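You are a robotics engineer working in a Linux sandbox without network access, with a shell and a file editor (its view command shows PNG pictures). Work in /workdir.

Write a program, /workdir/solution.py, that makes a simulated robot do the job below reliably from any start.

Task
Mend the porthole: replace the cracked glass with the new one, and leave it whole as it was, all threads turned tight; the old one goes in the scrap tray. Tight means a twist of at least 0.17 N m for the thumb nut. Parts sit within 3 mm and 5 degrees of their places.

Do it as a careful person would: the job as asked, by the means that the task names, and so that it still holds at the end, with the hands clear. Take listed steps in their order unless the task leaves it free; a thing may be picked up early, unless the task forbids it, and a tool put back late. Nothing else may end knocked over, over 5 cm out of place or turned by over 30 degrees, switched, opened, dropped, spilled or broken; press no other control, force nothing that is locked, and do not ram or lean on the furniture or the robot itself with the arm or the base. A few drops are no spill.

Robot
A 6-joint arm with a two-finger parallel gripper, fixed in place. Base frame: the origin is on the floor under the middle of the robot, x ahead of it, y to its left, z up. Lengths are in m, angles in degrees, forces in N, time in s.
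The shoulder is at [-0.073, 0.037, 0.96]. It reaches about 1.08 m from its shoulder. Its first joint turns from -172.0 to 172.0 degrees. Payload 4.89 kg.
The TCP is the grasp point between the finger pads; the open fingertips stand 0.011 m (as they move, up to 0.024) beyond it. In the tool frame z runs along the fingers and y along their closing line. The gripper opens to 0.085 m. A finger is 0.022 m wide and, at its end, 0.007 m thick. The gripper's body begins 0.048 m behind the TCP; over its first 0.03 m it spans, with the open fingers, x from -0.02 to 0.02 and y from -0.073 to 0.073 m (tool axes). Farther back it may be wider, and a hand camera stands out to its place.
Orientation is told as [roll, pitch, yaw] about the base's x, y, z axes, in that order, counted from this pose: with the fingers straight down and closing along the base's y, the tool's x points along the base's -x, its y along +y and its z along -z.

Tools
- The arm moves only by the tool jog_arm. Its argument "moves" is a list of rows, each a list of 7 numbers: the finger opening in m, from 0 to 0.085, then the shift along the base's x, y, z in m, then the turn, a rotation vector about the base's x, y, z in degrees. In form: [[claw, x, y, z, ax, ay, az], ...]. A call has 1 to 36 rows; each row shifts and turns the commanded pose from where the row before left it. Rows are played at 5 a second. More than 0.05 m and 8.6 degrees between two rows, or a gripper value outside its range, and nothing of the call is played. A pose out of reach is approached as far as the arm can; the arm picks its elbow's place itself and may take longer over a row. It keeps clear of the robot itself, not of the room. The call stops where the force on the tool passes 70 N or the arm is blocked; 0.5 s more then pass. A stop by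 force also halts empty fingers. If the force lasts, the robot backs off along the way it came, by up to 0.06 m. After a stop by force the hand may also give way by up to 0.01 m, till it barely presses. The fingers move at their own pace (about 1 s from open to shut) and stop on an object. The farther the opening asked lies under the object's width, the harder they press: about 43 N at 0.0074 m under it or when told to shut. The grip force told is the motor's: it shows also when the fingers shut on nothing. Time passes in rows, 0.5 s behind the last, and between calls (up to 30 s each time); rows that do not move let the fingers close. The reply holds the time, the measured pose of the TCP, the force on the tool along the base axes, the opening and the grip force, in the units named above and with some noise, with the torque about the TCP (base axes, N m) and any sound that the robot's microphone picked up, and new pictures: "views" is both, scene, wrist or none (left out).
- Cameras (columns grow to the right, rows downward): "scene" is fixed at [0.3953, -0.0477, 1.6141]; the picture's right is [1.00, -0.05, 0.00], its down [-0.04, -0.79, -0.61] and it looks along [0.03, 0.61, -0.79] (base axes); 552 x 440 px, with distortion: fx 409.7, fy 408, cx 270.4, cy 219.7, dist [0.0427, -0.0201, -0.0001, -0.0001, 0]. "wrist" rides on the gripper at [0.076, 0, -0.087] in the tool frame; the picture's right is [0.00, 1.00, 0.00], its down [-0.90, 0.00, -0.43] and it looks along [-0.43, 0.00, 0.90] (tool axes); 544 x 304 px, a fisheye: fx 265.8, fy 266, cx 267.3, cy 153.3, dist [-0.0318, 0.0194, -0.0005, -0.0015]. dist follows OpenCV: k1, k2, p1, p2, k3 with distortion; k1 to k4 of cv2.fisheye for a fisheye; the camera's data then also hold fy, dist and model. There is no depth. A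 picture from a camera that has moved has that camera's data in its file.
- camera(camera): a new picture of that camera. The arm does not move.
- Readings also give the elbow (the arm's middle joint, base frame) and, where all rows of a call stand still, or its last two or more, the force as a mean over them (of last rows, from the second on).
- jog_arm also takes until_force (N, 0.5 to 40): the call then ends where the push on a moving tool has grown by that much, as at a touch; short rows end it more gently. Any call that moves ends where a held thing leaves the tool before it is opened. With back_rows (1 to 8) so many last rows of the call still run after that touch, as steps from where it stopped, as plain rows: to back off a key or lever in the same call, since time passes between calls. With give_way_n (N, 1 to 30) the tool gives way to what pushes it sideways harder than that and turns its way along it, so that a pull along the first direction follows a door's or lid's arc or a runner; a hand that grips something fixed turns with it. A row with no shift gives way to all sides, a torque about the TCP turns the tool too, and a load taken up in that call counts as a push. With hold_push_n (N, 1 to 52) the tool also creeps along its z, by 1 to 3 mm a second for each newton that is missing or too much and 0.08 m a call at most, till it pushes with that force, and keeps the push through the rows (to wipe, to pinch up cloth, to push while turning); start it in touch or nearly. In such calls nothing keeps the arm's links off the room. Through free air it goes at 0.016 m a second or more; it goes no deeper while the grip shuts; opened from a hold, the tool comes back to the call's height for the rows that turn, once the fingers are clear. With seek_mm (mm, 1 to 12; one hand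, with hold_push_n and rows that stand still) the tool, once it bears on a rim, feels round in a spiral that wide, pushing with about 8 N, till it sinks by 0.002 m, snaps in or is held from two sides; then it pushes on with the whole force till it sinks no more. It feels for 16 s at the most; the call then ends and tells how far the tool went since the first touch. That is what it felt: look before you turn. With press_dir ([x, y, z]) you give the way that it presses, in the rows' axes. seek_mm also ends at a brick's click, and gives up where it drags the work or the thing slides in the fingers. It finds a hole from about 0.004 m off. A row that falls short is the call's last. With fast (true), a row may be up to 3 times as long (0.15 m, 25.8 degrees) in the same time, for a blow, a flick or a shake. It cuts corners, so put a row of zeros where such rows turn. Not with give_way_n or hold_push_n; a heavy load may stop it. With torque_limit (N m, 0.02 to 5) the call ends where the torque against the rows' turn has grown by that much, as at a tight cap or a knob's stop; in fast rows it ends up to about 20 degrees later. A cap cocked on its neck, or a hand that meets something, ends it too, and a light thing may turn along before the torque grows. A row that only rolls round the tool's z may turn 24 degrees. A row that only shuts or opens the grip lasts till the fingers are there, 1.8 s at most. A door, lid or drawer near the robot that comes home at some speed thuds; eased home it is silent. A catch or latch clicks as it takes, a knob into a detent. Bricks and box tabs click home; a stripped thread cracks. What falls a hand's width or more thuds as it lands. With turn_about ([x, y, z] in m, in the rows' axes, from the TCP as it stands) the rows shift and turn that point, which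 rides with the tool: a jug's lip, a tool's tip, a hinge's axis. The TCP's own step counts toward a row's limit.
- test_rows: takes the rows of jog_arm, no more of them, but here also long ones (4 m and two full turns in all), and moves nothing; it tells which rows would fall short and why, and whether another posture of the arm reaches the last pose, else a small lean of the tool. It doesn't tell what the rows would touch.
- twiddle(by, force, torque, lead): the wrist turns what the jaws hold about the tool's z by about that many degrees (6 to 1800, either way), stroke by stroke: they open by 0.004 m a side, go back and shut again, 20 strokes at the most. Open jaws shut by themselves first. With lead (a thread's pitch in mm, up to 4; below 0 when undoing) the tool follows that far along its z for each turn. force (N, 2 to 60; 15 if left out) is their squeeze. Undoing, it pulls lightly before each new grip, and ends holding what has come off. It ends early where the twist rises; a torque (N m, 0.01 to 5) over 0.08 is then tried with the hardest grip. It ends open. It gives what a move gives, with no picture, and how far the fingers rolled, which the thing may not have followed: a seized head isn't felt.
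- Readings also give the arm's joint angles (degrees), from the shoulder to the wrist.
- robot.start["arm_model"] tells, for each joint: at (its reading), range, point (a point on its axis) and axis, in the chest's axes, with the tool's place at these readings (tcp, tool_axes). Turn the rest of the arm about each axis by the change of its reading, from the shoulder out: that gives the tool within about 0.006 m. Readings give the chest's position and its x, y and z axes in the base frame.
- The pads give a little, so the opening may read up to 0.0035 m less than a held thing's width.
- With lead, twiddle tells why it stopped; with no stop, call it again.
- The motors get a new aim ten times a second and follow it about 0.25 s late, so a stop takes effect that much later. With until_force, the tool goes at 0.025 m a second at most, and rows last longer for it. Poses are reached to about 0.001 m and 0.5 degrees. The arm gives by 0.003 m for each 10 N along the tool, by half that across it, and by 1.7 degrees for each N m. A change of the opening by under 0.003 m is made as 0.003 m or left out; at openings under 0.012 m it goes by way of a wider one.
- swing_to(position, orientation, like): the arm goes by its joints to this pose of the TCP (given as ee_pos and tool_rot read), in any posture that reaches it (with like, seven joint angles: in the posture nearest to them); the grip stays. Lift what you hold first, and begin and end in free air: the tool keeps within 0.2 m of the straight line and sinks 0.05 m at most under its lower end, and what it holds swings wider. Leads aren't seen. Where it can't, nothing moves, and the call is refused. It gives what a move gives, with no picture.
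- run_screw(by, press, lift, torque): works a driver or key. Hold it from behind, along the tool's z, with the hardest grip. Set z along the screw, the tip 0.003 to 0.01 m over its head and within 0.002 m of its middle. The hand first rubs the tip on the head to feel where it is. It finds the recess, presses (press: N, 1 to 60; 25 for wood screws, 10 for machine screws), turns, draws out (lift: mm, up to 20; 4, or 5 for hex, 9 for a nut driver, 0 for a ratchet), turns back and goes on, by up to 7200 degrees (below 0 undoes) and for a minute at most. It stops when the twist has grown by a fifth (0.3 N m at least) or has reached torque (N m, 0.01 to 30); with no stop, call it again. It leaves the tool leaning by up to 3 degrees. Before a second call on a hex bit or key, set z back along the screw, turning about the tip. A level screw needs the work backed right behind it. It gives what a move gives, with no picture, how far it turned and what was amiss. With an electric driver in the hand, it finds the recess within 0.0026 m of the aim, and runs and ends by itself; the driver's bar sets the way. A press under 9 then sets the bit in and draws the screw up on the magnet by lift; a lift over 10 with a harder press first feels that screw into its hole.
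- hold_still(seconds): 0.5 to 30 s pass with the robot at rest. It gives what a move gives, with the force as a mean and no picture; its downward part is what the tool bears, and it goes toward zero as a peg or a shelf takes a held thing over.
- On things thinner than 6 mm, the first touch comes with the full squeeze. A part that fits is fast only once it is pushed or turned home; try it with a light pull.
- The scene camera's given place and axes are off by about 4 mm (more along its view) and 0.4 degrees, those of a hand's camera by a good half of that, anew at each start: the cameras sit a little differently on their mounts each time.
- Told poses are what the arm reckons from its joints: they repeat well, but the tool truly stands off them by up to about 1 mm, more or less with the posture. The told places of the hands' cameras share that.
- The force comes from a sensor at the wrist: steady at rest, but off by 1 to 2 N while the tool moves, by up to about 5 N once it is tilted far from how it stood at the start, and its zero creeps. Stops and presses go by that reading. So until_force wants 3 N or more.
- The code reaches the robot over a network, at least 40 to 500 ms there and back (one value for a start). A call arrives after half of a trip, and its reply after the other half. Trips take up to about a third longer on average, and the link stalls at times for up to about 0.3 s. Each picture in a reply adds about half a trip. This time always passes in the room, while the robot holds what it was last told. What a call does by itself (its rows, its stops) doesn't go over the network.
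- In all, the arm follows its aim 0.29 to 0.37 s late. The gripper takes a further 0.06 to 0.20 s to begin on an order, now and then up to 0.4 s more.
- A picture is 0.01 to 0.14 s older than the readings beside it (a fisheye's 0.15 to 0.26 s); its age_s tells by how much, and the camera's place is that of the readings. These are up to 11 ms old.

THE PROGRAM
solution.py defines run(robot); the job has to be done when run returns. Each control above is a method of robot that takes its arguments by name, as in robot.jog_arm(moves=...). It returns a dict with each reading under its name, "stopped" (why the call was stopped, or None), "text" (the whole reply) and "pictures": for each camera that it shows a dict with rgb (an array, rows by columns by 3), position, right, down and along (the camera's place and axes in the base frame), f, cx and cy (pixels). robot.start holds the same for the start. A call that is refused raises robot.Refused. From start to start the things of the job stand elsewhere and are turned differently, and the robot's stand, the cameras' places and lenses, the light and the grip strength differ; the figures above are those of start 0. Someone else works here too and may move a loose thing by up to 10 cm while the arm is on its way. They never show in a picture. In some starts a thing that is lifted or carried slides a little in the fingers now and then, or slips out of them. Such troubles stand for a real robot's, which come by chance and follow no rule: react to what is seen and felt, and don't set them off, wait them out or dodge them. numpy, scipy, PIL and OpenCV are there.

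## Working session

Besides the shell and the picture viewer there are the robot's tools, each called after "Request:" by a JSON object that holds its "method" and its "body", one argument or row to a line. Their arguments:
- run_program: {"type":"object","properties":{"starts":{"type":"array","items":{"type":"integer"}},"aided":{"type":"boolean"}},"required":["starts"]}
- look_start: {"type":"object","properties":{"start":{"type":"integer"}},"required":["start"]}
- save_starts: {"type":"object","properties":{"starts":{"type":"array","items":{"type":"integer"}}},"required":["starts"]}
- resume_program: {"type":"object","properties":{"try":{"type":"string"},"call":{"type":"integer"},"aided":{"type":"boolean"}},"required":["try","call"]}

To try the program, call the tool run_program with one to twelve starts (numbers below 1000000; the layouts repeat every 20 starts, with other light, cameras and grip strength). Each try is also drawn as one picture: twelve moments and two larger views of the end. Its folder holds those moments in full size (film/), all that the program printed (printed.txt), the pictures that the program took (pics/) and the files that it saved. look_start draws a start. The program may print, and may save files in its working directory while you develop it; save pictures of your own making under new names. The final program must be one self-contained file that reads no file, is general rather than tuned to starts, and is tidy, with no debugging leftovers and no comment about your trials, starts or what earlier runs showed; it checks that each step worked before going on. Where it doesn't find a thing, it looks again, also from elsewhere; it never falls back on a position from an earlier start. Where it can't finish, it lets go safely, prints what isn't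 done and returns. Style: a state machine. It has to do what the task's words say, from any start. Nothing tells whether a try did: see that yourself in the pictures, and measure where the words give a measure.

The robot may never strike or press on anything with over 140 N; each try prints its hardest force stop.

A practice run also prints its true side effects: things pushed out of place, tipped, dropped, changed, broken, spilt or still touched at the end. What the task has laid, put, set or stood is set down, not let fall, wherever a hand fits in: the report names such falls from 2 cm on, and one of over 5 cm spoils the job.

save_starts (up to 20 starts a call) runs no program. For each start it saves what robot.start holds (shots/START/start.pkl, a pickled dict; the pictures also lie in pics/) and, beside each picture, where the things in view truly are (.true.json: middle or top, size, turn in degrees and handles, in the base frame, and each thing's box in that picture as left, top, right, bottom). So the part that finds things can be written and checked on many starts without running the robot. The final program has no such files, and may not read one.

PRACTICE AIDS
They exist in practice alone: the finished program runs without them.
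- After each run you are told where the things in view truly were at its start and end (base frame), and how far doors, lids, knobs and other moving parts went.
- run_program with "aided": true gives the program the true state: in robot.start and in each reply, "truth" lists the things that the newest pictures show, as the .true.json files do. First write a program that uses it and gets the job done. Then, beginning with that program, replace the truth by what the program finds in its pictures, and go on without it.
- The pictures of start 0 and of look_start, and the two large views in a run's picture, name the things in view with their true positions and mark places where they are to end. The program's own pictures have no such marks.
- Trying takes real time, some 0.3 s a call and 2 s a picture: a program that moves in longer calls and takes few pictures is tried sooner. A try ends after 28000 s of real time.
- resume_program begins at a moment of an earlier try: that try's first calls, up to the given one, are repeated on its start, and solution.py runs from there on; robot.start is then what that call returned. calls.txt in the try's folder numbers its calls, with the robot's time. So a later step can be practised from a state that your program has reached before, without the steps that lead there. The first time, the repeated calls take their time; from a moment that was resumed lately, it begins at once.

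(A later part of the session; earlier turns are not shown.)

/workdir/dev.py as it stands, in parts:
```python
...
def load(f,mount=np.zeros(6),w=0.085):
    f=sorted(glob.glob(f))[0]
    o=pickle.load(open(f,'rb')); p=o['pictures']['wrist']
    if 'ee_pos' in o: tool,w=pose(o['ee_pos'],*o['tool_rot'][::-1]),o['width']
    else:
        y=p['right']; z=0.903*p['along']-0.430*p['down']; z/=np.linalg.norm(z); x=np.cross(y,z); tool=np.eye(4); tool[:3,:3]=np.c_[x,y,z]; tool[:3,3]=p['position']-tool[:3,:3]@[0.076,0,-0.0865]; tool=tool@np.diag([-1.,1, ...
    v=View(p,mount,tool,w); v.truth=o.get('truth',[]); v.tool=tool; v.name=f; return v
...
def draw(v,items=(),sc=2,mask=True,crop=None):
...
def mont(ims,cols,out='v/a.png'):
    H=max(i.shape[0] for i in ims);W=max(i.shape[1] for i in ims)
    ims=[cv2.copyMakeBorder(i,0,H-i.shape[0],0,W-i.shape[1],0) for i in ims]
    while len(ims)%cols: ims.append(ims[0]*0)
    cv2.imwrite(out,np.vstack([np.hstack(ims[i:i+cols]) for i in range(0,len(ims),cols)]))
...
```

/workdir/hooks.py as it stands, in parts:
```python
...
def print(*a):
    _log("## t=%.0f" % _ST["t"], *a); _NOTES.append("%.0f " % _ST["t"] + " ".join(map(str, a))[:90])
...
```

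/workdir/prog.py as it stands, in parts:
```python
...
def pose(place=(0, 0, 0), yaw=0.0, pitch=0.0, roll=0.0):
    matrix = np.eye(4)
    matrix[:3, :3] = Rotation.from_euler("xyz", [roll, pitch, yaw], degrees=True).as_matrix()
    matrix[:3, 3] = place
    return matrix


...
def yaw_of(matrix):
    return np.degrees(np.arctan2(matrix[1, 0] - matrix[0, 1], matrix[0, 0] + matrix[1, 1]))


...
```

```bash
cd /workdir; cat dev.py; sed -n 228,262p runs/012_start200/log.txt | cut -c1-200; sed -n 356,392p runs/012_start200/log.txt | cut -c1-200
```

```text
import pickle,glob,sys,time,numpy as np,cv2
np.set_printoptions(precision=4,suppress=True,linewidth=170)
for f in sorted(glob.glob('/workdir/src/*.py')): exec(compile(open(f).read(),f,'exec'))
def load(f,mount=np.zeros(6),w=0.085):
    f=sorted(glob.glob(f))[0]
    o=pickle.load(open(f,'rb')); p=o['pictures']['wrist']
    if 'ee_pos' in o: tool,w=pose(o['ee_pos'],*o['tool_rot'][::-1]),o['width']
    else:
        y=p['right']; z=0.903*p['along']-0.430*p['down']; z/=np.linalg.norm(z); x=np.cross(y,z); tool=np.eye(4); tool[:3,:3]=np.c_[x,y,z]; tool[:3,3]=p['position']-tool[:3,:3]@[0.076,0,-0.0865]; tool=tool@np.diag([-1.,1,-1,1])
    v=View(p,mount,tool,w); v.truth=o.get('truth',[]); v.tool=tool; v.name=f; return v
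def tru(v,name): return [t for t in v.truth if t['name']==name]
def draw(v,items=(),sc=2,mask=True,crop=None):
    im=cv2.resize(np.clip(v.rgb[:,:,::-1]*(110/v.rgb.mean()),0,255).astype(np.uint8),None,fx=sc,fy=sc,interpolation=cv2.INTER_CUBIC)
    if mask:
        cs,_=cv2.findContours(cv2.resize(v.clear,None,fx=sc,fy=sc).astype(np.uint8),cv2.RETR_LIST,cv2.CHAIN_APPROX_SIMPLE); cv2.drawContours(im,cs,-1,(255,255,0),1)
    for marks,T in items:
        px,n,fa=(a[0] for a in cast(marks,T[None],v))
        for p,k,f in zip(px,marks[:,12],fa):
            if f: cv2.circle(im,tuple(np.round(((p+.5)*sc-.5)*16).astype(int)),20,[(255,0,255),(0,0,255),(255,0,0),(255,255,255)][min(3,int(k))],-1,cv2.LINE_AA,4)
    if crop is not None:
        c=(v.project(np.array(crop[0],float))*sc).astype(int); h=crop[1]*sc
        im=cv2.getRectSubPix(im,(2*h,2*h),(float(c[0]),float(c[1])))
    return im
def mont(ims,cols,out='v/a.png'):
    H=max(i.shape[0] for i in ims);W=max(i.shape[1] for i in ims)
    ims=[cv2.copyMakeBorder(i,0,H-i.shape[0],0,W-i.shape[1],0) for i in ims]
    while len(ims)%cols: ims.append(ims[0]*0)
    cv2.imwrite(out,np.vstack([np.hstack(ims[i:i+cols]) for i in range(0,len(ims),cols)]))
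import os
def calib(d):
    key='/workdir/v/cal_'+d.replace('/','_')+'.npy'
    if os.path.exists(key): return np.load(key)
    M=np.vstack([ring(EDGE,.0706,.0288,72),repeated(4,line(EDGE,(.0845,-.07,.0184),(.0845,.07,.0184),16)),repeated(3,ring(HOLE,.0033,0.074,10,centre=(.047,0,0))),ring(EDGE,.0076,0.076,12)])
    vs=[load(f) for f in sorted(glob.glob(d+'/00[0-5]*.pkl'))]
    t=tru(vs[1],'porthole frame')[0]; T0=pose([*t['centre'][:2],0.74],t['yaw']+90)
    def place(x):
        for v in vs: v.remount(x[:6])
        return nudged(T0,[x[6],x[7],0,0,0,x[8]])
    x=adjust(M,place,vs,np.r_[[.003]*3,[.006]*3,.003,.003,.03],(6,5,4,3,2,2,1.5,1.5)); np.save(key,x); return x
def tpose(t,z=None):
    c=np.array(t['centre'],float); y=t['yaw']+90
    if t['name'] in('porthole bezel','porthole guard'): c=c-polar(0.01175,y)
    if z is not None: c[2]=z
    return pose(c,y)
from scipy.optimize import least_squares
def dims(make,d0,T0,vs,sp=(.003,.003,.0005,.01,.01,.03),reaches=(4,3,2,2,1.5),ds=0.002):
    d0=np.array(d0); sp=np.r_[sp,[ds]*len(d0)]; x=np.zeros(len(sp))
    place=lambda x:(nudged(T0,x[:6]),make(*(d0+x[6:])))
    for reach in reaches:
        T,M=place(x*sp); M=np.c_[M,np.arange(len(M))]; F=[trace(M,T,v,reach) for v in vs]
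        def res(x):
            T,M=place(x*sp)
            return np.r_[np.concatenate([((v.project(apply(T,M[o[:,13].astype(int),:3]))-p)*n).sum(1)*np.sqrt(s) for v,(o,p,n,s) in zip(vs,F)]),x*0.3]
        x=least_squares(res,x,loss='cauchy',f_scale=0.25*reach,max_nfev=6).x
    T,M=place(x*sp); print(vs[0].name[5:].ljust(36),np.round((x*sp)[:6]*1000,1),np.round(1000*(d0+(x*sp)[6:]),1),'%.2f'%agreement(M,T,vs)); return M,T
CHOOSE [572.4 325.4 779.2 y0.0 t0.0]
  c140 t=430.5 n=7  [0.5725, 0.3254, 0.8067] [-0.1, 0.3, -0.3] F [0.4, -0.3, 0.0] Tz 0.04 w 0.0665 0.0 q7 19.9 
  c141 t=433.3 n=10 until_force=6 [0.5726, 0.3254, 0.7793] [-0.1, 0.2, -0.3] F [1.0, -0.5, 0.1] Tz 0.03 w 0.0665 0.1 q7 19.9 
  c142 t=435.5 n=1  [0.5726, 0.3253, 0.7794] [-0.1, 0.2, 0.2] F [0.6, 0.0, -0.2] Tz 0.05 w 0.0522 39.1 q7 19.5 
  c143 t=436.9 n=3 until_force=9 [0.5725, 0.3254, 0.7853] [-0.1, 0.2, 0.2] F [1.4, -0.2, -1.4] Tz 0.04 w 0.0522 39.1 q7 19.4 
  c144 t=440.7 n=15  [0.5031, 0.4681, 0.8073] [-0.1, 0.3, -7.2] F [1.0, -0.4, -1.3] Tz 0.04 w 0.0522 38.6 q7 41.7 
  c145 t=441.9 n=2  [0.5033, 0.4678, 0.8074] [0.0, 0.3, -7.2] F [0.9, -0.5, -1.1] Tz 0.03 w 0.0522 39.1 q7 41.7 
  pic 39
REGRIP_BY_SIGHT new glass felt [-0.1 0.0 -29.1 y0.3 t0.2] search [-0.6 1.5 -28.2 y2.3 t0.9] 0.98 near [-0.0 0.0 -29.1 y0.3 t0.5] 0.36 felt-err [ 1.1 -0.2  0.3] tilt 0
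SPOT frame r=0.01 [503.6 467.6 740.0 y-7.3 t0.0] 0.68 err [0.6 0.6 0.5] tilt 0
  c146 t=443.3 n=1  [0.5041, 0.4675, 0.8071] [0.0, 0.3, -7.2] F [1.0, -0.5, -1.8] Tz 0.03 w 0.0522 39.1 q7 41.6 
  c147 t=445.5 n=10 until_force=4 [0.5042, 0.4674, 0.8008] [-0.1, 0.3, -7.2] F [0.8, -0.9, -0.4] Tz 0.04 w 0.0522 39.0 q7 41.6 stopped in row 7: the force on the tool changed by
LOWER new glass 3.7
  c148 t=446.5 n=1  [0.5041, 0.4674, 0.8039] [0.0, 0.3, -7.2] F [0.9, 0.1, -1.4] Tz 0.04 w 0.0522 39.0 q7 41.6 
  c149 t=447.5 n=1  [0.5048, 0.468, 0.8035] [-0.3, -0.2, -7.2] F [0.9, -0.1, -1.1] Tz 0.02 w 0.0522 39.2 q7 41.8 
  c150 t=449.2 n=8 until_force=4 [0.5038, 0.4669, 0.8005] [-0.3, -0.2, -7.2] F [1.4, -1.2, -0.4] Tz 0.03 w 0.0522 38.9 q7 41.8 stopped in row 5: the force on the tool changed by
LOWER new glass 3.4
  c151 t=450.2 n=1  [0.5046, 0.4678, 0.8033] [-0.2, -0.2, -7.2] F [0.9, 0.3, -0.8] Tz 0.01 w 0.0522 38.8 q7 41.8 
  c152 t=451.2 n=1  [0.5031, 0.4677, 0.804] [0.0, 0.3, -7.7] F [1.0, -0.5, -1.4] Tz 0.0 w 0.0522 38.8 q7 42.2 
  c153 t=452.8 n=8 until_force=4 [0.5035, 0.4671, 0.8008] [-0.1, 0.3, -7.7] F [1.9, -0.7, -0.8] Tz 0.03 w 0.0522 38.7 q7 42.1 stopped in row 5: the force on the tool changed by
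LOWER new glass 3.7
  c154 t=453.8 n=1  [0.5025, 0.4676, 0.8038] [0.0, 0.3, -7.7] F [1.2, -0.2, -1.1] Tz 0.0 w 0.0522 39.2 q7 42.2 
  c155 t=454.8 n=1  [0.5037, 0.4697, 0.8038] [0.0, 0.3, -7.2] F [1.1, -0.5, -0.9] Tz 0.0 w 0.0522 39.6 q7 41.8 
  c156 t=456.4 n=8 until_force=4 [0.5039, 0.4697, 0.8023] [0.0, 0.3, -7.2] F [1.1, -0.4, 0.1] Tz 0.01 w 0.0522 38.6 q7 41.8 stopped in row 4: the force on the tool changed by
LOWER new glass 5.2
  c157 t=457.4 n=1  [0.5039, 0.4697, 0.8049] [-0.1, 0.3, -7.2] F [1.6, -0.5, -1.4] Tz 0.01 w 0.0522 39.3 q7 41.8 
  c158 t=458.3 n=1  [0.5031, 0.4667, 0.8046] [0.0, 0.3, -7.2] F [1.0, -0.1, -1.4] Tz 0.04 w 0.0522 39.0 q7 41.6 
  c159 t=460.6 n=8 until_force=4 [0.5039, 0.4662, 0.7974] [-0.1, 0.3, -7.2] F [0.9, 0.1, 0.2] Tz 0.03 w 0.0522 38.9 q7 41.5 stopped in row 8: the force on the tool changed by
LOWER new glass 0.3
  c160 t=462.0 n=1  [0.5038, 0.4662, 0.7975] [-0.1, 0.3, -7.2] F [0.9, -0.2, 0.0] Tz 0.03 w 0.0661 0.1 q7 41.5 
  c161 t=463.4 n=3  [0.5036, 0.4661, 0.8322] [-0.1, 0.3, -7.2] F [0.9, 0.3, -0.6] Tz 0.02 w 0.0661 0.1 q7 41.5 
  c162 t=465.2 n=5  [0.5036, 0.4674, 0.8602] [-0.1, -0.3, -15.5] F [1.4, -0.5, -0.2] Tz 0.01 w 0.0847 0.0 q7 50.1 
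  pic 40
  c163 t=469.1 n=15  [0.5033, 0.4675, 0.8602] [-0.1, -0.3, 84.2] F [1.4, -0.1, -0.2] Tz 0.04 w 0.0847 0.0 q7 -49.8 
  pic 41
CANDIDATES nut 1 r=0.04 [631.4 462.2 739.3 y-6.8 t0.0] 0.77 [631.4 462.2 739.3 y-8.3 t0.0] 0.76 [631.5 462.2 739.2 y4.7 t0.0] 0.75
LOCATE nut 1 [631.4 462.2 739.3 y0.0 t0.0] err [ 1.4  1.2 -0.7] tilt 0
CHOOSE [631.4 462.2 770.3 y0.0 t0.0]
  c221 t=583.0 n=6  [0.6318, 0.462, 0.7983] [0.1, -0.3, 0.3] F [0.6, 0.1, 0.2] Tz 0.03 w 0.0364 0.0 q7 28.2 
  c222 t=585.8 n=10 until_force=6 [0.6314, 0.462, 0.7704] [0.1, -0.3, 0.3] F [1.1, -0.2, 0.2] Tz 0.04 w 0.0364 0.1 q7 28.2 
  c223 t=587.2 n=1  [0.6315, 0.4621, 0.7705] [-0.3, -0.1, -0.2] F [1.1, -0.2, 0.4] Tz 0.02 w 0.0248 32.1 q7 28.8 
  c224 t=588.6 n=3 until_force=9 [0.6314, 0.462, 0.7774] [-0.3, -0.1, -0.2] F [1.6, -0.2, -0.8] Tz 0.01 w 0.0248 32.1 q7 28.8 
  c225 t=595.3 n=29  [0.5491, 0.4623, 0.8455] [0.0, -0.1, -172.0] F [1.5, -0.6, -0.4] Tz 0.02 w 0.0248 32.8 q7 -156.1 
  c226 t=596.5 n=2  [0.5492, 0.4623, 0.8455] [0.0, -0.1, -172.1] F [0.8, -0.8, -0.6] Tz 0.03 w 0.0248 32.0 q7 -156.0 
  pic 54
REGRIP_BY_SIGHT nut 1 felt [-0.2 -0.0 -31.1 y-0.3 t0.3] search [-1.7 -1.8 -30.3 y5.1 t2.0] 0.57 near [-0.2 -0.0 -31.1 y-0.3 t0.1] 0.29 felt-err [-0.7  0.3 -0.6] tilt 1
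SPOT frame r=0.01 [504.9 467.8 740.0 y-7.2 t0.0] 0.57 err [1.9 0.8 0.5] tilt 0
  c227 t=597.9 n=1  [0.5517, 0.4621, 0.8464] [0.0, -0.1, -172.1] F [0.7, -0.3, -1.2] Tz 0.0 w 0.0248 32.5 q7 -156.1 
  c228 t=600.2 n=9 until_force=4 [0.5517, 0.4618, 0.8396] [0.0, -0.1, -172.1] F [0.7, 0.0, -0.1] Tz -0.01 w 0.0248 32.7 q7 -156.1 stopped in row 8: the force on the tool changed by
LOWER nut 1 2.5
  c229 t=601.1 n=1  [0.5517, 0.4619, 0.8424] [0.0, -0.1, -172.1] F [0.8, -0.6, -0.8] Tz 0.01 w 0.0248 32.3 q7 -156.1 
  c230 t=602.1 n=1  [0.5527, 0.4614, 0.8422] [0.1, -0.8, -172.1] F [0.6, 0.0, -0.3] Tz 0.02 w 0.0248 32.7 q7 -156.3 
  c231 t=603.8 n=7 until_force=4 [0.5533, 0.4624, 0.8396] [0.1, -0.8, -172.1] F [1.0, 0.0, 0.0] Tz 0.01 w 0.0248 32.2 q7 -156.3 stopped in row 5: the force on the tool changed by
LOWER nut 1 2.5
  c232 t=604.8 n=1  [0.5532, 0.4622, 0.8423] [0.1, -0.8, -172.1] F [1.0, -0.8, -1.0] Tz 0.03 w 0.0248 32.4 q7 -156.3 
  c233 t=605.8 n=1  [0.5496, 0.4615, 0.8418] [0.0, -0.1, -172.6] F [1.1, -0.4, 0.1] Tz 0.03 w 0.0248 32.6 q7 -155.6 
  c234 t=607.4 n=7 until_force=4 [0.5494, 0.4621, 0.8392] [0.1, -0.1, -172.5] F [1.4, -0.1, 0.0] Tz 0.02 w 0.0248 32.3 q7 -155.6 stopped in row 5: the force on the tool changed by
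LOWER nut 1 2.1
  c235 t=608.4 n=1  [0.5495, 0.4621, 0.8423] [0.1, -0.1, -172.5] F [0.4, -0.6, -0.8] Tz 0.01 w 0.0248 31.9 q7 -155.6 
  c236 t=609.4 n=1  [0.5516, 0.4629, 0.8421] [0.1, -0.1, -172.0] F [0.6, -0.5, -0.8] Tz 0.04 w 0.0248 32.1 q7 -156.1 
  c237 t=611.2 n=7 until_force=4 [0.5515, 0.4634, 0.8392] [0.1, -0.1, -172.0] F [1.2, -0.3, -0.4] Tz 0.03 w 0.0248 32.4 q7 -156.1 stopped in row 6: the force on the tool changed by
LOWER nut 1 2.1
  c238 t=612.2 n=1  [0.5515, 0.4632, 0.8422] [0.1, -0.1, -172.0] F [1.1, 0.0, -0.4] Tz 0.0 w 0.0248 32.8 q7 -156.1 
  c239 t=613.2 n=1  [0.5514, 0.4607, 0.842] [0.5, -0.5, -172.0] F [1.0, -0.6, -1.1] Tz 0.01 w 0.0248 32.2 q7 -156.2 
  c240 t=614.9 n=7 until_force=4 [0.5516, 0.4606, 0.8392] [0.5, -0.5, -172.0] F [1.1, -0.2, -0.8] Tz 0.03 w 0.0248 32.6 q7 -156.2 stopped in row 5: the force on the tool changed by
LOWER nut 1 2.1
  c241 t=615.9 n=1  [0.5515, 0.4609, 0.8421] [0.5, -0.5, -172.0] F [0.7, -0.5, -1.3] Tz 0.04 w 0.0248 32.5 q7 -156.2 
## t=616 fit nuts: the nut 1 does not go home
  c242 t=617.2 n=3 until_force=9 [0.5514, 0.4608, 0.8483] [0.5, -0.4, -172.0] F [1.0, -0.1, -1.3] Tz 0.02 w 0.0248 32.2 q7 -156.2 
CHOOSE [630.4 410.6 771.1 y68.0 t0.3]
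  c244 t=622.5 n=21  [0.6302, 0.4099, 0.777] [-0.4, -0.2, 67.8] F [0.8, 0.0, -1.0] Tz 0.02 w 0.0248 31.8 q7 -43.0 
  c245 t=624.7 n=8 until_force=4 [0.6302, 0.4106, 0.7704] [-0.4, -0.2, 67.9] F [0.8, -0.5, 0.2] Tz 0.03 w 0.0248 32.5 q7 -43.1 stopped in row 7: the force on the tool changed by
```

```bash
cd /workdir; grep -n -v '^  ' runs/012_start202/log.txt | grep -v '^[0-9]*:SPOT board' | cut -c1-200
```

```text
1:== STATE find_porthole t=0 call 0
3:SPOT frame r=0.70 [570.6 469.5 740.0 y-77.9 t0.0] 0.65 err [-2.4 -0.5  0.5] tilt 0
6:SPOT frame r=0.01 [572.7 465.5 740.0 y-78.1 t0.0] 0.60 err [-0.3 -4.5  0.5] tilt 0
15:CALIBRATE [ 2.8  1.6 -0.9  1.1  3.2  0.4] [571.7 469.1 740.0 y12.0 t0.0] err [-1.3 -0.9  0.5] tilt 0
16:== STATE find_the_rest t=22 call 6
23:SPOT frame r=0.01 [571.2 469.3 740.0 y11.9 t0.0] 0.65 err [-1.8 -0.7  0.5] tilt 0
24:SPOT scrap tray r=0.45 [672.5 658.5 740.0 y174.6 t0.0] 0.75 err [ 0.5 -2.5  0. ] tilt 0
32:CANDIDATES new glass r=0.20 
39:SPOT frame r=0.01 [571.5 469.1 740.0 y12.1 t0.0] 0.63 err [-1.5 -0.9  0.5] tilt 0
40:SPOT scrap tray r=0.01 [672.6 658.5 740.0 y174.8 t0.0] 0.76 err [ 0.6 -2.5  0. ] tilt 0
42:CANDIDATES new glass r=0.42 [603.8 79.0 764.1 y-88.4 t53.8] 0.69 [594.3 75.5 761.4 y-54.6 t52.6] 0.65 [609.2 74.0 758.8 y-54.4 t50.3] 0.59
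47:CANDIDATES new glass r=0.03 [604.4 69.9 763.2 y-72.1 t60.7] 0.43 [630.6 72.4 761.2 y-176.6 t57.8] 0.43 [631.3 72.3 761.0 y147.8 t57.6] 0.42
48:LOCATE new glass [604.4 69.9 763.2 y82.1 t60.7] err [  48.3 -231.2   12.1] tilt 17
49:== STATE remove_nuts t=70 call 17
52:SPOT frame r=0.01 [571.6 469.3 740.0 y11.9 t0.0] 0.69 err [-1.4 -0.7  0.5] tilt 0
72:CHOOSE [699.2 477.3 771.0 y76.1 t0.0]
75:LOWER nut 1 -0.1
82:CANDIDATES nut 1 r=0.04 [697.7 476.5 739.8 y-17.9 t0.0] 0.73 [697.9 476.5 739.5 y84.5 t0.0] 0.72 [697.9 476.5 739.4 y7.8 t0.0] 0.70
83:LOCATE nut 1 [697.7 476.5 739.8 y0.0 t0.0] err [-1.3 -1.5 -0.2] tilt 0
84:== STATE remove_nuts t=162 call 44
87:SPOT frame r=0.01 [570.0 469.0 740.0 y11.9 t0.0] 0.67 err [-2.  -1.   0.5] tilt 0
107:CHOOSE [523.2 581.3 771.0 y81.0 t0.0]
110:LOWER nut 2 0.4
117:CANDIDATES nut 2 r=0.04 [520.8 580.3 739.4 y-3.6 t0.0] 0.75 [520.8 580.3 739.3 y-6.7 t0.0] 0.72 [522.5 579.1 740.2 y2.0 t10.0] 0.71
118:LOCATE nut 2 [520.8 580.3 739.4 y0.0 t0.0] err [-1.2 -0.7 -0.6] tilt 0
119:== STATE remove_nuts t=254 call 71
122:SPOT frame r=0.01 [570.0 469.2 740.0 y12.1 t0.0] 0.71 err [-1.  -0.8  0.5] tilt 0
142:CHOOSE [459.2 421.3 771.0 y74.6 t0.0]
145:LOWER nut 3 -0.2
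152:CANDIDATES nut 3 r=0.04 [457.3 419.1 739.9 y-8.0 t0.0] 0.71 [457.2 419.0 739.9 y5.1 t0.0] 0.71 [457.2 419.1 740.0 y9.9 t0.0] 0.71
153:LOCATE nut 3 [457.3 419.1 739.9 y0.0 t0.0] err [-1.7 -1.9 -0.1] tilt 0
154:== STATE remove_nuts t=347 call 98
155:== STATE remove_guard t=347 call 98
162:SPOT frame r=0.01 [569.0 468.9 740.0 y11.7 t0.0] 0.68 err [-1.9 -1.1  0.5] tilt 0
163:SPOT scrap tray r=0.01 [672.8 658.8 740.0 y174.6 t0.0] 0.79 err [ 0.8 -2.2  0. ] tilt 0
167:SPOT frame r=0.01 [569.2 468.8 740.0 y11.8 t0.0] 0.71 err [-1.8 -1.2  0.5] tilt 0
172:CHOOSE [402.1 493.2 777.3 y11.8 t0.2]
175:LOWER guard -0.3
182:CANDIDATES guard r=0.04 [403.2 492.8 740.3 y11.2 t0.0] 0.81 [403.2 492.8 740.3 y11.2 t0.0] 0.81 [403.2 492.8 740.4 y11.2 t0.0] 0.81
183:LOCATE guard [403.2 492.8 740.3 y11.2 t0.0] err [-1.3 -0.9  0.3] tilt 0
184:== STATE remove_bezel t=390 call 113
187:SPOT frame r=0.01 [569.5 468.9 740.0 y11.8 t0.0] 0.71 err [-1.5 -1.1  0.5] tilt 0
192:CHOOSE [435.6 333.6 761.2 y11.8 t0.1]
195:LOWER bezel 7.9
202:CANDIDATES bezel r=0.04 [432.9 332.4 747.6 y11.5 t0.0] 0.76 [432.8 332.4 747.8 y11.5 t0.0] 0.76 [432.8 332.4 747.8 y11.5 t0.0] 0.75
203:LOCATE bezel [432.9 332.4 747.6 y11.5 t0.0] err [-1.6 -1.1  0.1] tilt 0
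204:== STATE remove_gasket t=424 call 125
205:== STATE scrap_old_glass t=424 call 125
208:SPOT scrap tray r=0.01 [671.7 659.7 740.0 y174.4 t0.0] 0.71 err [-0.3 -1.3 -0. ] tilt 0
211:SPOT frame r=0.01 [569.1 468.8 740.0 y11.8 t0.1] 0.73 err [-1.9 -1.2  0.5] tilt 0
216:CHOOSE [671.9 659.7 773.2 y-5.6 t0.0]
219:LOWER cracked glass 0.1
224:SPOT scrap tray r=0.01 [671.5 659.7 740.0 y174.1 t0.0] 0.66 err [-0.5 -1.3  0. ] tilt 0
229:CANDIDATES cracked glass r=0.04 [671.5 658.6 744.7 y-12.5 t0.0] 0.84 [671.5 658.6 744.5 y-3.2 t0.0] 0.84 [671.5 658.6 744.6 y131.4 t0.0] 0.84
230:LOCATE cracked glass [671.5 658.6 744.7 y0.0 t0.0] err [-0.5 -1.4  0.7] tilt 0
231:== STATE fit_new_glass t=463 call 139
236:CANDIDATES new glass r=0.04 [604.3 69.4 762.5 y90.1 t58.0] 0.44 [605.2 79.4 766.3 y66.8 t89.0] 0.42 [606.0 79.4 767.0 y96.6 t89.0] 0.41
243:CANDIDATES new glass r=0.20 [708.2 -51.0 762.4 y-69.0 t64.3] 0.65 [608.5 79.9 774.6 y78.3 t90.2] 0.46 [605.8 80.3 773.9 y83.0 t90.4] 0.43
248:CANDIDATES new glass r=0.03 [607.0 90.9 761.0 y56.4 t39.4] 0.75 [609.4 79.8 771.5 y68.8 t38.9] 0.69 [613.5 73.8 777.2 y81.9 t38.8] 0.69
249:LOCATE new glass [607.0 90.9 761.0 y89.2 t39.4] err [  50.1 -212.1   12.1] tilt 17
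250:CHOOSE [607.3 109.3 783.4 y74.2 t39.4]
254:## t=501 fit new glass: the fingers did not close on the new glass
256:== STATE fit_new_glass t=502 call 151
261:CANDIDATES new glass r=0.04 [606.7 96.6 768.6 y109.6 t61.7] 0.43 [632.1 79.6 772.2 y152.0 t93.9] 0.42 [612.3 96.9 763.8 y-177.4 t57.9] 0.37
268:CANDIDATES new glass r=0.20 [617.1 -102.0 756.4 y-109.1 t40.3] 0.57 [621.4 -103.3 757.0 y-89.7 t41.8] 0.55 [686.7 -50.3 761.5 y6.8 t61.1] 0.54
273:CANDIDATES new glass r=0.03 [597.1 99.4 750.5 y78.7 t33.4] 0.83 [595.2 96.3 752.7 y78.3 t33.3] 0.80 [593.1 86.4 760.3 y94.3 t33.1] 0.80
274:LOCATE new glass [597.1 99.4 750.5 y91.9 t33.4] err [  40.  -204.2    2.1] tilt 17
275:CHOOSE [596.6 115.3 774.7 y91.9 t33.4]
279:## t=542 fit new glass: the fingers did not close on the new glass
281:== STATE fit_new_glass t=544 call 163
286:CANDIDATES new glass r=0.04 [619.8 97.9 766.2 y-142.6 t63.5] 0.40 [601.4 98.5 764.5 y88.9 t63.2] 0.40 [595.0 98.6 764.5 y90.3 t63.4] 0.37
293:CANDIDATES new glass r=0.20 [696.6 -50.0 760.1 y111.3 t58.3] 0.58 [691.5 -50.3 759.8 y89.7 t58.9] 0.57
298:CANDIDATES new glass r=0.03 
305:SPOT frame r=0.01 [569.0 468.9 740.0 y11.7 t0.0] 0.71 err [-2.  -1.1  0.5] tilt 0
306:SPOT scrap tray r=0.01 [673.2 658.3 740.0 y175.1 t0.0] 0.74 err [ 1.2 -2.7 -0. ] tilt 0
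308:CANDIDATES new glass r=0.42 [605.7 79.5 764.7 y10.8 t53.7] 0.70 [436.0 332.4 740.9 y-123.7 t0.0] 0.61 [435.9 332.0 741.4 y42.1 t0.0] 0.61
313:CANDIDATES new glass r=0.03 [609.1 96.7 768.2 y165.8 t62.2] 0.42 [612.0 95.9 769.7 y118.6 t62.2] 0.41 [600.8 87.4 763.6 y171.7 t73.6] 0.38
318:CANDIDATES new glass r=0.03 [429.6 334.3 746.9 y69.2 t3.0] 0.52 [438.1 333.4 744.8 y-53.9 t7.6] 0.52 [436.1 333.3 739.2 y-126.1 t5.7] 0.49
323:CANDIDATES new glass r=0.03 [604.7 131.2 776.2 y34.9 t72.9] 0.45 [614.4 91.0 762.6 y90.5 t81.3] 0.42 [596.7 99.4 770.1 y99.9 t69.6] 0.42
324:LOCATE new glass [429.6 334.3 746.9 y143.4 t3.0] err [-1.277e+02  2.660e+01 -1.000e-01] tilt 17
325:## t=611 fit new glass: the hand finds no room for the new glass
327:== STATE fit_new_glass t=614 call 180
332:CANDIDATES new glass r=0.04 [429.8 333.5 745.9 y127.8 t3.6] 0.53 [435.5 333.1 740.1 y142.8 t6.5] 0.49 [437.5 333.5 742.0 y121.7 t0.0] 0.45
339:CANDIDATES new glass r=0.20 [557.1 306.3 747.8 y-38.0 t16.7] 0.91 [557.0 306.3 748.0 y30.1 t16.6] 0.91 [436.9 332.4 745.8 y132.5 t0.0] 0.53
344:CANDIDATES new glass r=0.03 [558.0 306.6 748.0 y-143.1 t17.9] 0.92 [558.0 306.7 747.9 y-140.9 t17.9] 0.91 [555.5 308.0 752.8 y145.4 t14.9] 0.78
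345:LOCATE new glass [558.0 306.6 748.0 y179.9 t17.9] err [-1.5 -1.4  0.6] tilt 17
346:CHOOSE [549.1 306.6 775.6 y14.9 t17.9]
354:REGRIP_BY_SIGHT new glass felt [0.1 -0.0 -29.0 y165.2 t0.1] search [-1.1 -0.6 -27.8 y169.8 t0.4] 0.98 near [-0.0 -0.1 -29.0 y165.2 t0.4] 0.86 felt-err [-1.1 -0.7  0.9] tilt 0
355:SPOT frame r=0.01 [569.4 468.9 740.0 y11.7 t0.0] 0.66 err [-1.6 -1.1  0.5] tilt 0
358:LOWER new glass 0.4
365:SPOT frame r=0.01 [569.3 468.7 740.0 y11.8 t0.0] 0.75 err [-1.7 -1.3  0.5] tilt 0
366:== STATE fit_gasket t=678 call 200
367:== STATE fit_bezel t=678 call 200
372:CANDIDATES bezel r=0.04 [432.8 332.2 747.8 y11.4 t0.0] 0.74 [432.8 332.2 747.8 y11.4 t0.0] 0.74 [432.8 332.2 747.8 y-108.6 t0.0] 0.74
373:LOCATE bezel [432.8 332.2 747.8 y11.4 t0.0] err [-1.7 -1.3  0.3] tilt 0
374:CHOOSE [434.8 332.6 768.8 y11.4 t0.0]
382:REGRIP_BY_SIGHT bezel felt [-2.1 0.0 -21.2 y-0.3 t0.1] search [-2.4 -0.6 -21.5 y-0.2 t0.4] 0.74 near [-2.6 -0.1 -21.0 y-0.4 t0.1] 0.63 felt-err [-0.7 -1.5  0.1] tilt 0
383:SPOT frame r=0.01 [569.4 468.6 740.0 y11.7 t0.0] 0.55 err [-1.6 -1.4  0.5] tilt 0
386:LOWER bezel 0.4
393:SPOT frame r=0.01 [569.2 468.7 740.0 y11.8 t0.0] 0.72 err [-1.8 -1.3  0.5] tilt 0
394:== STATE fit_guard t=721 call 215
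399:CANDIDATES guard r=0.04 [403.3 492.8 740.4 y11.3 t0.0] 0.81 [403.3 492.8 740.4 y11.3 t0.0] 0.81 [403.3 492.8 740.4 y11.3 t0.0] 0.81
400:LOCATE guard [403.3 492.8 740.4 y11.3 t0.0] err [-1.2 -1.   0.4] tilt 0
401:CHOOSE [403.3 492.8 777.4 y11.3 t0.0]
409:REGRIP_BY_SIGHT guard felt [-0.2 -0.0 -37.4 y-0.1 t0.3] search [0.3 -0.6 -37.4 y-0.2 t0.6] 0.71 near [-0.1 -0.1 -37.0 y-0.2 t0.7] 0.62 felt-err [-1.6 -1.1  0.2] tilt 0
410:SPOT frame r=0.01 [569.4 468.7 740.0 y11.7 t0.0] 0.69 err [-1.6 -1.3  0.5] tilt 0
413:LOWER guard 0.8
420:SPOT frame r=0.01 [569.2 468.6 740.0 y11.8 t0.0] 0.71 err [-1.8 -1.4  0.5] tilt 0
421:== STATE fit_nuts t=760 call 230
426:CANDIDATES nut 1 r=0.04 [698.1 476.4 739.2 y9.2 t0.0] 0.67 [698.0 476.5 739.3 y-4.5 t0.0] 0.67 [698.0 476.5 739.3 y55.7 t0.0] 0.67
427:LOCATE nut 1 [698.1 476.4 739.2 y0.0 t0.0] err [-0.9 -1.6 -0.8] tilt 0
428:CHOOSE [698.1 476.4 770.2 y15.0 t0.0]
436:REGRIP_BY_SIGHT nut 1 felt [0.3 0.0 -31.1 y-15.2 t0.1] search [7.3 0.7 -33.5 y-10.4 t9.4] 0.66 near [-0.3 0.0 -31.4 y-15.2 t0.8] 0.16 felt-err [ 1.8 -0.  -0.7] tilt 0
437:SPOT frame r=0.01 [571.2 468.6 740.0 y12.7 t0.0] 0.60 err [ 0.2 -1.4  0.5] tilt 0
440:LOWER nut 1 -0.5
455:== STATE fit_nuts t=843 call 255
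460:CANDIDATES nut 2 r=0.04 [521.2 580.4 739.0 y6.8 t0.0] 0.71 [521.2 580.5 739.0 y7.6 t0.0] 0.71 [521.3 580.5 738.9 y-6.5 t0.0] 0.70
461:LOCATE nut 2 [521.2 580.4 739.0 y0.0 t0.0] err [-0.8 -0.6 -1. ] tilt 0
462:CHOOSE [521.2 580.4 770.0 y15.0 t0.0]
470:REGRIP_BY_SIGHT nut 2 felt [-0.0 0.0 -31.1 y-15.1 t0.0] search [6.5 0.2 -33.6 y-6.6 t6.7] 0.58 near [0.2 -0.0 -30.9 y-15.1 t0.2] 0.11 felt-err [ 2.   0.2 -1.3] tilt 0
471:SPOT frame r=0.01 [568.7 467.9 740.0 y11.5 t0.0] 0.67 err [-1.3 -1.1  0.5] tilt 0
474:LOWER nut 2 2.1
478:LOWER nut 2 1.9
482:LOWER nut 2 2.0
486:LOWER nut 2 2.1
490:LOWER nut 2 2.1
492:## t=895 fit nuts: the nut 2 does not go home
494:CHOOSE [473.1 572.8 771.1 y91.6 t0.0]
497:LOWER nut 2 -1.0
500:== STATE fit_nuts t=907 call 285
505:CANDIDATES nut 2 r=0.04 [471.6 573.5 739.6 y14.4 t0.0] 0.73 [471.6 573.4 739.7 y10.4 t0.0] 0.70 [471.6 573.3 739.8 y4.5 t0.0] 0.69
506:LOCATE nut 2 [471.6 573.5 739.6 y0.0 t0.0] err [-1.4 -0.5 -0.4] tilt 0
507:CHOOSE [471.6 573.5 770.6 y15.0 t0.0]
515:REGRIP_BY_SIGHT nut 2 felt [-0.4 0.0 -31.1 y-14.8 t0.1] search [15.6 0.0 -39.6 y-16.5 t22.3] 0.59 near [-0.6 0.0 -31.2 y-14.8 t0.3] 0.14 felt-err [ 1.8 -0.5 -0.1] tilt 0
516:SPOT frame r=0.01 [568.5 467.9 740.0 y11.4 t0.0] 0.64 err [-1.5 -1.1  0.5] tilt 0
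519:LOWER nut 2 2.5
523:LOWER nut 2 2.6
527:LOWER nut 2 2.1
531:LOWER nut 2 2.3
535:LOWER nut 2 2.1
537:## t=954 fit nuts: the nut 2 does not go home
539:CHOOSE [473.1 573.1 771.1 y91.3 t0.1]
542:LOWER nut 2 -0.7
545:## t=966 NOT DONE: gave up at 'fit nuts'
```

```bash
cd /workdir; cat > t9.py <<'E'
from dev import *
for d in ('runs/012_start200','runs/012_start202'):
    print(d)
    for f in sorted(glob.glob(d+'/*.pkl'))[1::4]:
        o=pickle.load(open(f,'rb')); p=o['pictures']['wrist']
        H=pose(o['ee_pos'],*o['tool_rot'][::-1])
        C=np.eye(4); C[:3]=np.array([p[k] for k in ("right","down","along","position")]).T
        R=np.linalg.inv(H)@C
        print(f[-7:],np.round(H[:3,3],3),'yaw %.0f'%yaw_of(H),np.round(R[:3,3]*1000,2),np.round(R[:3,0],4),np.round(R[:3,2],4))
E
python3 t9.py
```

```text
runs/012_start200
001.pkl [0.511 0.469 0.94 ] yaw 35 [-74.41   0.64  86.8 ] [-0.0007  1.     -0.0004] [ 0.4304 -0.     -0.9026]
005.pkl [0.503 0.464 0.86 ] yaw -101 [-76.86   0.64  86.3 ] [-0.0009  1.      0.    ] [ 0.4308  0.0004 -0.9024]
009.pkl [0.618 0.229 0.93 ] yaw -60 [-76.34   1.65  86.43] [0.0004 1.0001 0.0002] [ 0.4305 -0.0001 -0.9026]
013.pkl [0.573 0.326 0.849] yaw -31 [-75.79   1.43  86.54] [ 0.0003  1.     -0.0003] [ 0.4311 -0.0004 -0.9023]
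017.pkl [0.503 0.467 0.86 ] yaw -7 [-74.87   1.26  86.34] [-0.0003  1.     -0.001 ] [ 0.4304 -0.0008 -0.9026]
021.pkl [0.47  0.347 0.84 ] yaw 76 [-74.15  -0.57  86.56] [-0.0001  1.     -0.0007] [ 0.4301 -0.0005 -0.9028]
025.pkl [0.483 0.653 1.02 ] yaw 0 [-74.86   1.03  86.71] [-0.0007  1.     -0.0008] [ 0.4308 -0.0004 -0.9025]
029.pkl [0.503 0.468 0.86 ] yaw -7 [-75.13   1.49  86.17] [ 0.0006  0.9999 -0.0012] [ 0.4302 -0.0013 -0.9027]
033.pkl [0.503 0.468 0.86 ] yaw -7 [-75.13   1.03  86.41] [-0.0003  0.9999 -0.0001] [ 0.4309 -0.0001 -0.9024]
037.pkl [0.572 0.325 0.85 ] yaw 73 [-74.05  -0.44  86.87] [-0.0008  1.0001 -0.0004] [ 0.43    0.     -0.9029]
041.pkl [0.503 0.468 0.86 ] yaw 84 [-74.28  -0.61  86.49] [-0.0011  1.      0.0001] [ 0.4299  0.0004 -0.903 ]
045.pkl [0.503 0.467 0.86 ] yaw -16 [-75.11   1.62  86.46] [0.0007 1.     0.0004] [ 0.4307  0.0001 -0.9025]
049.pkl [0.503 0.468 0.852] yaw -7 [-75.17   1.19  86.61] [-0.0006  0.9999  0.0001] [ 0.4303  0.0003 -0.9028]
053.pkl [0.631 0.462 0.84 ] yaw -22 [-75.48   1.35  86.46] [-0.0005  1.     -0.0008] [ 0.4314 -0.0004 -0.9021]
057.pkl [0.551 0.462 0.845] yaw -172 [-76.72  -0.78  86.4 ] [0.0003 1.     0.001 ] [ 0.4306  0.0007 -0.9026]
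061.pkl [0.63  0.41  0.839] yaw 75 [-74.21  -0.55  86.54] [-0.0001  1.     -0.0007] [ 0.4298 -0.0006 -0.903 ]
065.pkl [0.63  0.411 0.84 ] yaw -25 [-75.34   1.65  86.49] [ 0.0003  1.     -0.0002] [ 0.4301 -0.0003 -0.9028]
runs/012_start202
001.pkl [0.571 0.469 0.94 ] yaw 29 [-77.3   -0.01  86.47] [0.0024 1.     0.0001] [ 0.4298 -0.0009 -0.903 ]
005.pkl [0.572 0.465 0.86 ] yaw 166 [-74.9    0.9   86.57] [0.0017 1.     0.0004] [ 0.4322 -0.0004 -0.9018]
009.pkl [0.672 0.228 0.93 ] yaw -61 [-75.37  -1.62  86.54] [ 0.0009  1.     -0.0014] [ 0.4298 -0.0018 -0.9029]
013.pkl [0.561 0.47  1.02 ] yaw 0 [-76.29  -0.9   86.22] [0.0014 1.     0.0003] [ 0.4285 -0.0003 -0.9035]
017.pkl [0.571 0.469 0.86 ] yaw 12 [-77.    -0.59  86.5 ] [ 0.0007  1.     -0.0004] [ 0.4282 -0.0008 -0.9037]
021.pkl [0.522 0.582 0.84 ] yaw 91 [-76.69   1.07  86.5 ] [0.0013 1.     0.0015] [ 0.4295  0.0008 -0.9031]
025.pkl [0.459 0.422 0.84 ] yaw -17 [-76.05  -1.32  86.57] [ 0.0021  1.     -0.0002] [ 0.4288 -0.001  -0.9035]
029.pkl [0.569 0.469 0.86 ] yaw 12 [-76.66  -0.83  86.57] [0.002  1.     0.0004] [ 0.4289 -0.0004 -0.9034]
033.pkl [0.434 0.333 0.848] yaw -24 [-76.64  -1.35  86.4 ] [ 0.0017  0.9999 -0.0009] [ 0.4303 -0.0016 -0.9027]
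037.pkl [0.654 0.643 0.91 ] yaw 39 [-77.07   0.15  86.57] [0.0016 1.     0.    ] [ 0.4293 -0.0007 -0.9032]
041.pkl [0.604 0.07  0.863] yaw 50 [-77.1    0.3   86.37] [0.0011 1.     0.0006] [ 0.4299  0.0002 -0.903 ]
045.pkl [ 0.708 -0.051  0.862] yaw -67 [-75.44  -1.5   86.63] [ 0.0007  0.9999 -0.0016] [ 0.4302 -0.0017 -0.9027]
049.pkl [0.607 0.091 0.951] yaw -74 [-75.09  -1.43  86.64] [ 0.001   1.0001 -0.0005] [ 0.4298 -0.0009 -0.9029]
053.pkl [ 0.617 -0.102  0.856] yaw -72 [-75.28  -1.49  86.6 ] [ 0.0004  1.     -0.002 ] [ 0.4295 -0.0019 -0.9031]
057.pkl [0.597 0.099 0.94 ] yaw -4 [-76.89  -1.05  86.47] [ 0.0022  1.     -0.0009] [ 0.43   -0.0018 -0.9028]
061.pkl [0.559 0.269 1.02 ] yaw -0 [-76.53  -0.89  86.09] [0.0009 1.     0.0008] [ 0.43    0.0004 -0.9028]
065.pkl [0.606 0.079 0.865] yaw 47 [-76.87   0.34  86.4 ] [0.0013 1.     0.0012] [ 0.4294  0.0005 -0.9032]
069.pkl [0.606 0.113 0.858] yaw 49 [-77.14   0.37  86.5 ] [ 0.001   0.9999 -0.0003] [ 0.4295 -0.0007 -0.9031]
073.pkl [0.43  0.334 0.937] yaw 26 [-77.13  -0.7   86.33] [ 0.0007  1.     -0.0001] [ 0.4292 -0.0003 -0.9032]
077.pkl [0.569 0.469 0.845] yaw 12 [-76.99  -0.58  86.44] [0.0009 1.     0.0003] [ 0.429  -0.0001 -0.9034]
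081.pkl [0.433 0.333 0.848] yaw -20 [-76.35  -1.41  86.4 ] [ 0.0019  0.9999 -0.0001] [ 0.4295 -0.0009 -0.9031]
085.pkl [0.403 0.493 0.84 ] yaw 92 [-76.54   1.08  86.63] [0.0022 1.0001 0.0017] [ 0.4299  0.0005 -0.9028]
089.pkl [0.569 0.468 0.86 ] yaw 81 [-76.76   1.16  86.73] [0.0017 1.     0.001 ] [ 0.4306  0.0001 -0.9026]
093.pkl [0.52 0.58 0.84] yaw -9 [-76.72  -1.16  86.47] [ 0.0015  0.9999 -0.0006] [ 0.4292 -0.0011 -0.9033]
097.pkl [0.473 0.573 0.84 ] yaw -7 [-76.75  -0.95  86.23] [ 0.0018  0.9999 -0.0002] [ 0.4296 -0.0008 -0.903 ]
```

```bash
cd /workdir; sed -n 24,48p runs/012_start202/log.txt | cut -c1-150 | grep -v '  c'; sed -n 231,275p runs/012_start202/log.txt | cut -c1-150 | grep -v '  c'; cat > t9.py <<'E'
from dev import *
d='runs/012_start202/'
def L(n):
    o=pickle.load(open(d+'%03d.pkl'%n,'rb')); return load(d+'%03d.pkl'%n,o['mount'])
ims=[]
for n in (9,10,11,12): ims.append(draw(L(n),sc=1))
for n in (45,46,52,53): ims.append(draw(L(n),sc=1))
mont(ims,3)
E
python3 t9.py
```

```text
SPOT scrap tray r=0.45 [672.5 658.5 740.0 y174.6 t0.0] 0.75 err [ 0.5 -2.5  0. ] tilt 0
SPOT board r=0.45 [672.1 228.3 740.0 y-0.3 t0.0] 0.70 err [ 113.1 -197.7  -60. ] tilt 0
  pic 9
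  pic 10
  pic 11
CANDIDATES new glass r=0.20 
  pic 12
  pic 13
  pic 14
SPOT frame r=0.01 [571.5 469.1 740.0 y12.1 t0.0] 0.63 err [-1.5 -0.9  0.5] tilt 0
SPOT scrap tray r=0.01 [672.6 658.5 740.0 y174.8 t0.0] 0.76 err [ 0.6 -2.5  0. ] tilt 0
SPOT board r=0.01 [672.5 228.4 740.1 y-0.3 t0.0] 0.70 err [ 113.5 -197.6  -59.9] tilt 0
CANDIDATES new glass r=0.42 [603.8 79.0 764.1 y-88.4 t53.8] 0.69 [594.3 75.5 761.4 y-54.6 t52.6] 0.65 [609.2 74.0 758.8 y-54.4 t50.3] 0.59
  pic 15
  pic 16
CANDIDATES new glass r=0.03 [604.4 69.9 763.2 y-72.1 t60.7] 0.43 [630.6 72.4 761.2 y-176.6 t57.8] 0.43 [631.3 72.3 761.0 y147.8 t57.6] 0.42
LOCATE new glass [604.4 69.9 763.2 y82.1 t60.7] err [  48.3 -231.2   12.1] tilt 17
== STATE fit_new_glass t=463 call 139
  pic 40
  pic 41
CANDIDATES new glass r=0.04 [604.3 69.4 762.5 y90.1 t58.0] 0.44 [605.2 79.4 766.3 y66.8 t89.0] 0.42 [606.0 79.4 767.0 y96.6 t89.0] 0.41
  pic 42
  pic 43
  pic 44
CANDIDATES new glass r=0.20 [708.2 -51.0 762.4 y-69.0 t64.3] 0.65 [608.5 79.9 774.6 y78.3 t90.2] 0.46 [605.8 80.3 773.9 y83.0 t90.4] 0.43
  pic 45
  pic 46
CANDIDATES new glass r=0.03 [607.0 90.9 761.0 y56.4 t39.4] 0.75 [609.4 79.8 771.5 y68.8 t38.9] 0.69 [613.5 73.8 777.2 y81.9 t38.8] 0.69
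LOCATE new glass [607.0 90.9 761.0 y89.2 t39.4] err [  50.1 -212.1   12.1] tilt 17
CHOOSE [607.3 109.3 783.4 y74.2 t39.4]
## t=501 fit new glass: the fingers did not close on the new glass
== STATE fit_new_glass t=502 call 151
  pic 47
  pic 48
CANDIDATES new glass r=0.04 [606.7 96.6 768.6 y109.6 t61.7] 0.43 [632.1 79.6 772.2 y152.0 t93.9] 0.42 [612.3 96.9 763.8 y-177.4 t57.9] 0.37
  pic 49
  pic 50
  pic 51
CANDIDATES new glass r=0.20 [617.1 -102.0 756.4 y-109.1 t40.3] 0.57 [621.4 -103.3 757.0 y-89.7 t41.8] 0.55 [686.7 -50.3 761.5 y6.8 t61.1] 0.54
  pic 52
  pic 53
CANDIDATES new glass r=0.03 [597.1 99.4 750.5 y78.7 t33.4] 0.83 [595.2 96.3 752.7 y78.3 t33.3] 0.80 [593.1 86.4 760.3 y94.3 t33.1] 0.80
LOCATE new glass [597.1 99.4 750.5 y91.9 t33.4] err [  40.  -204.2    2.1] tilt 17
CHOOSE [596.6 115.3 774.7 y91.9 t33.4]
```

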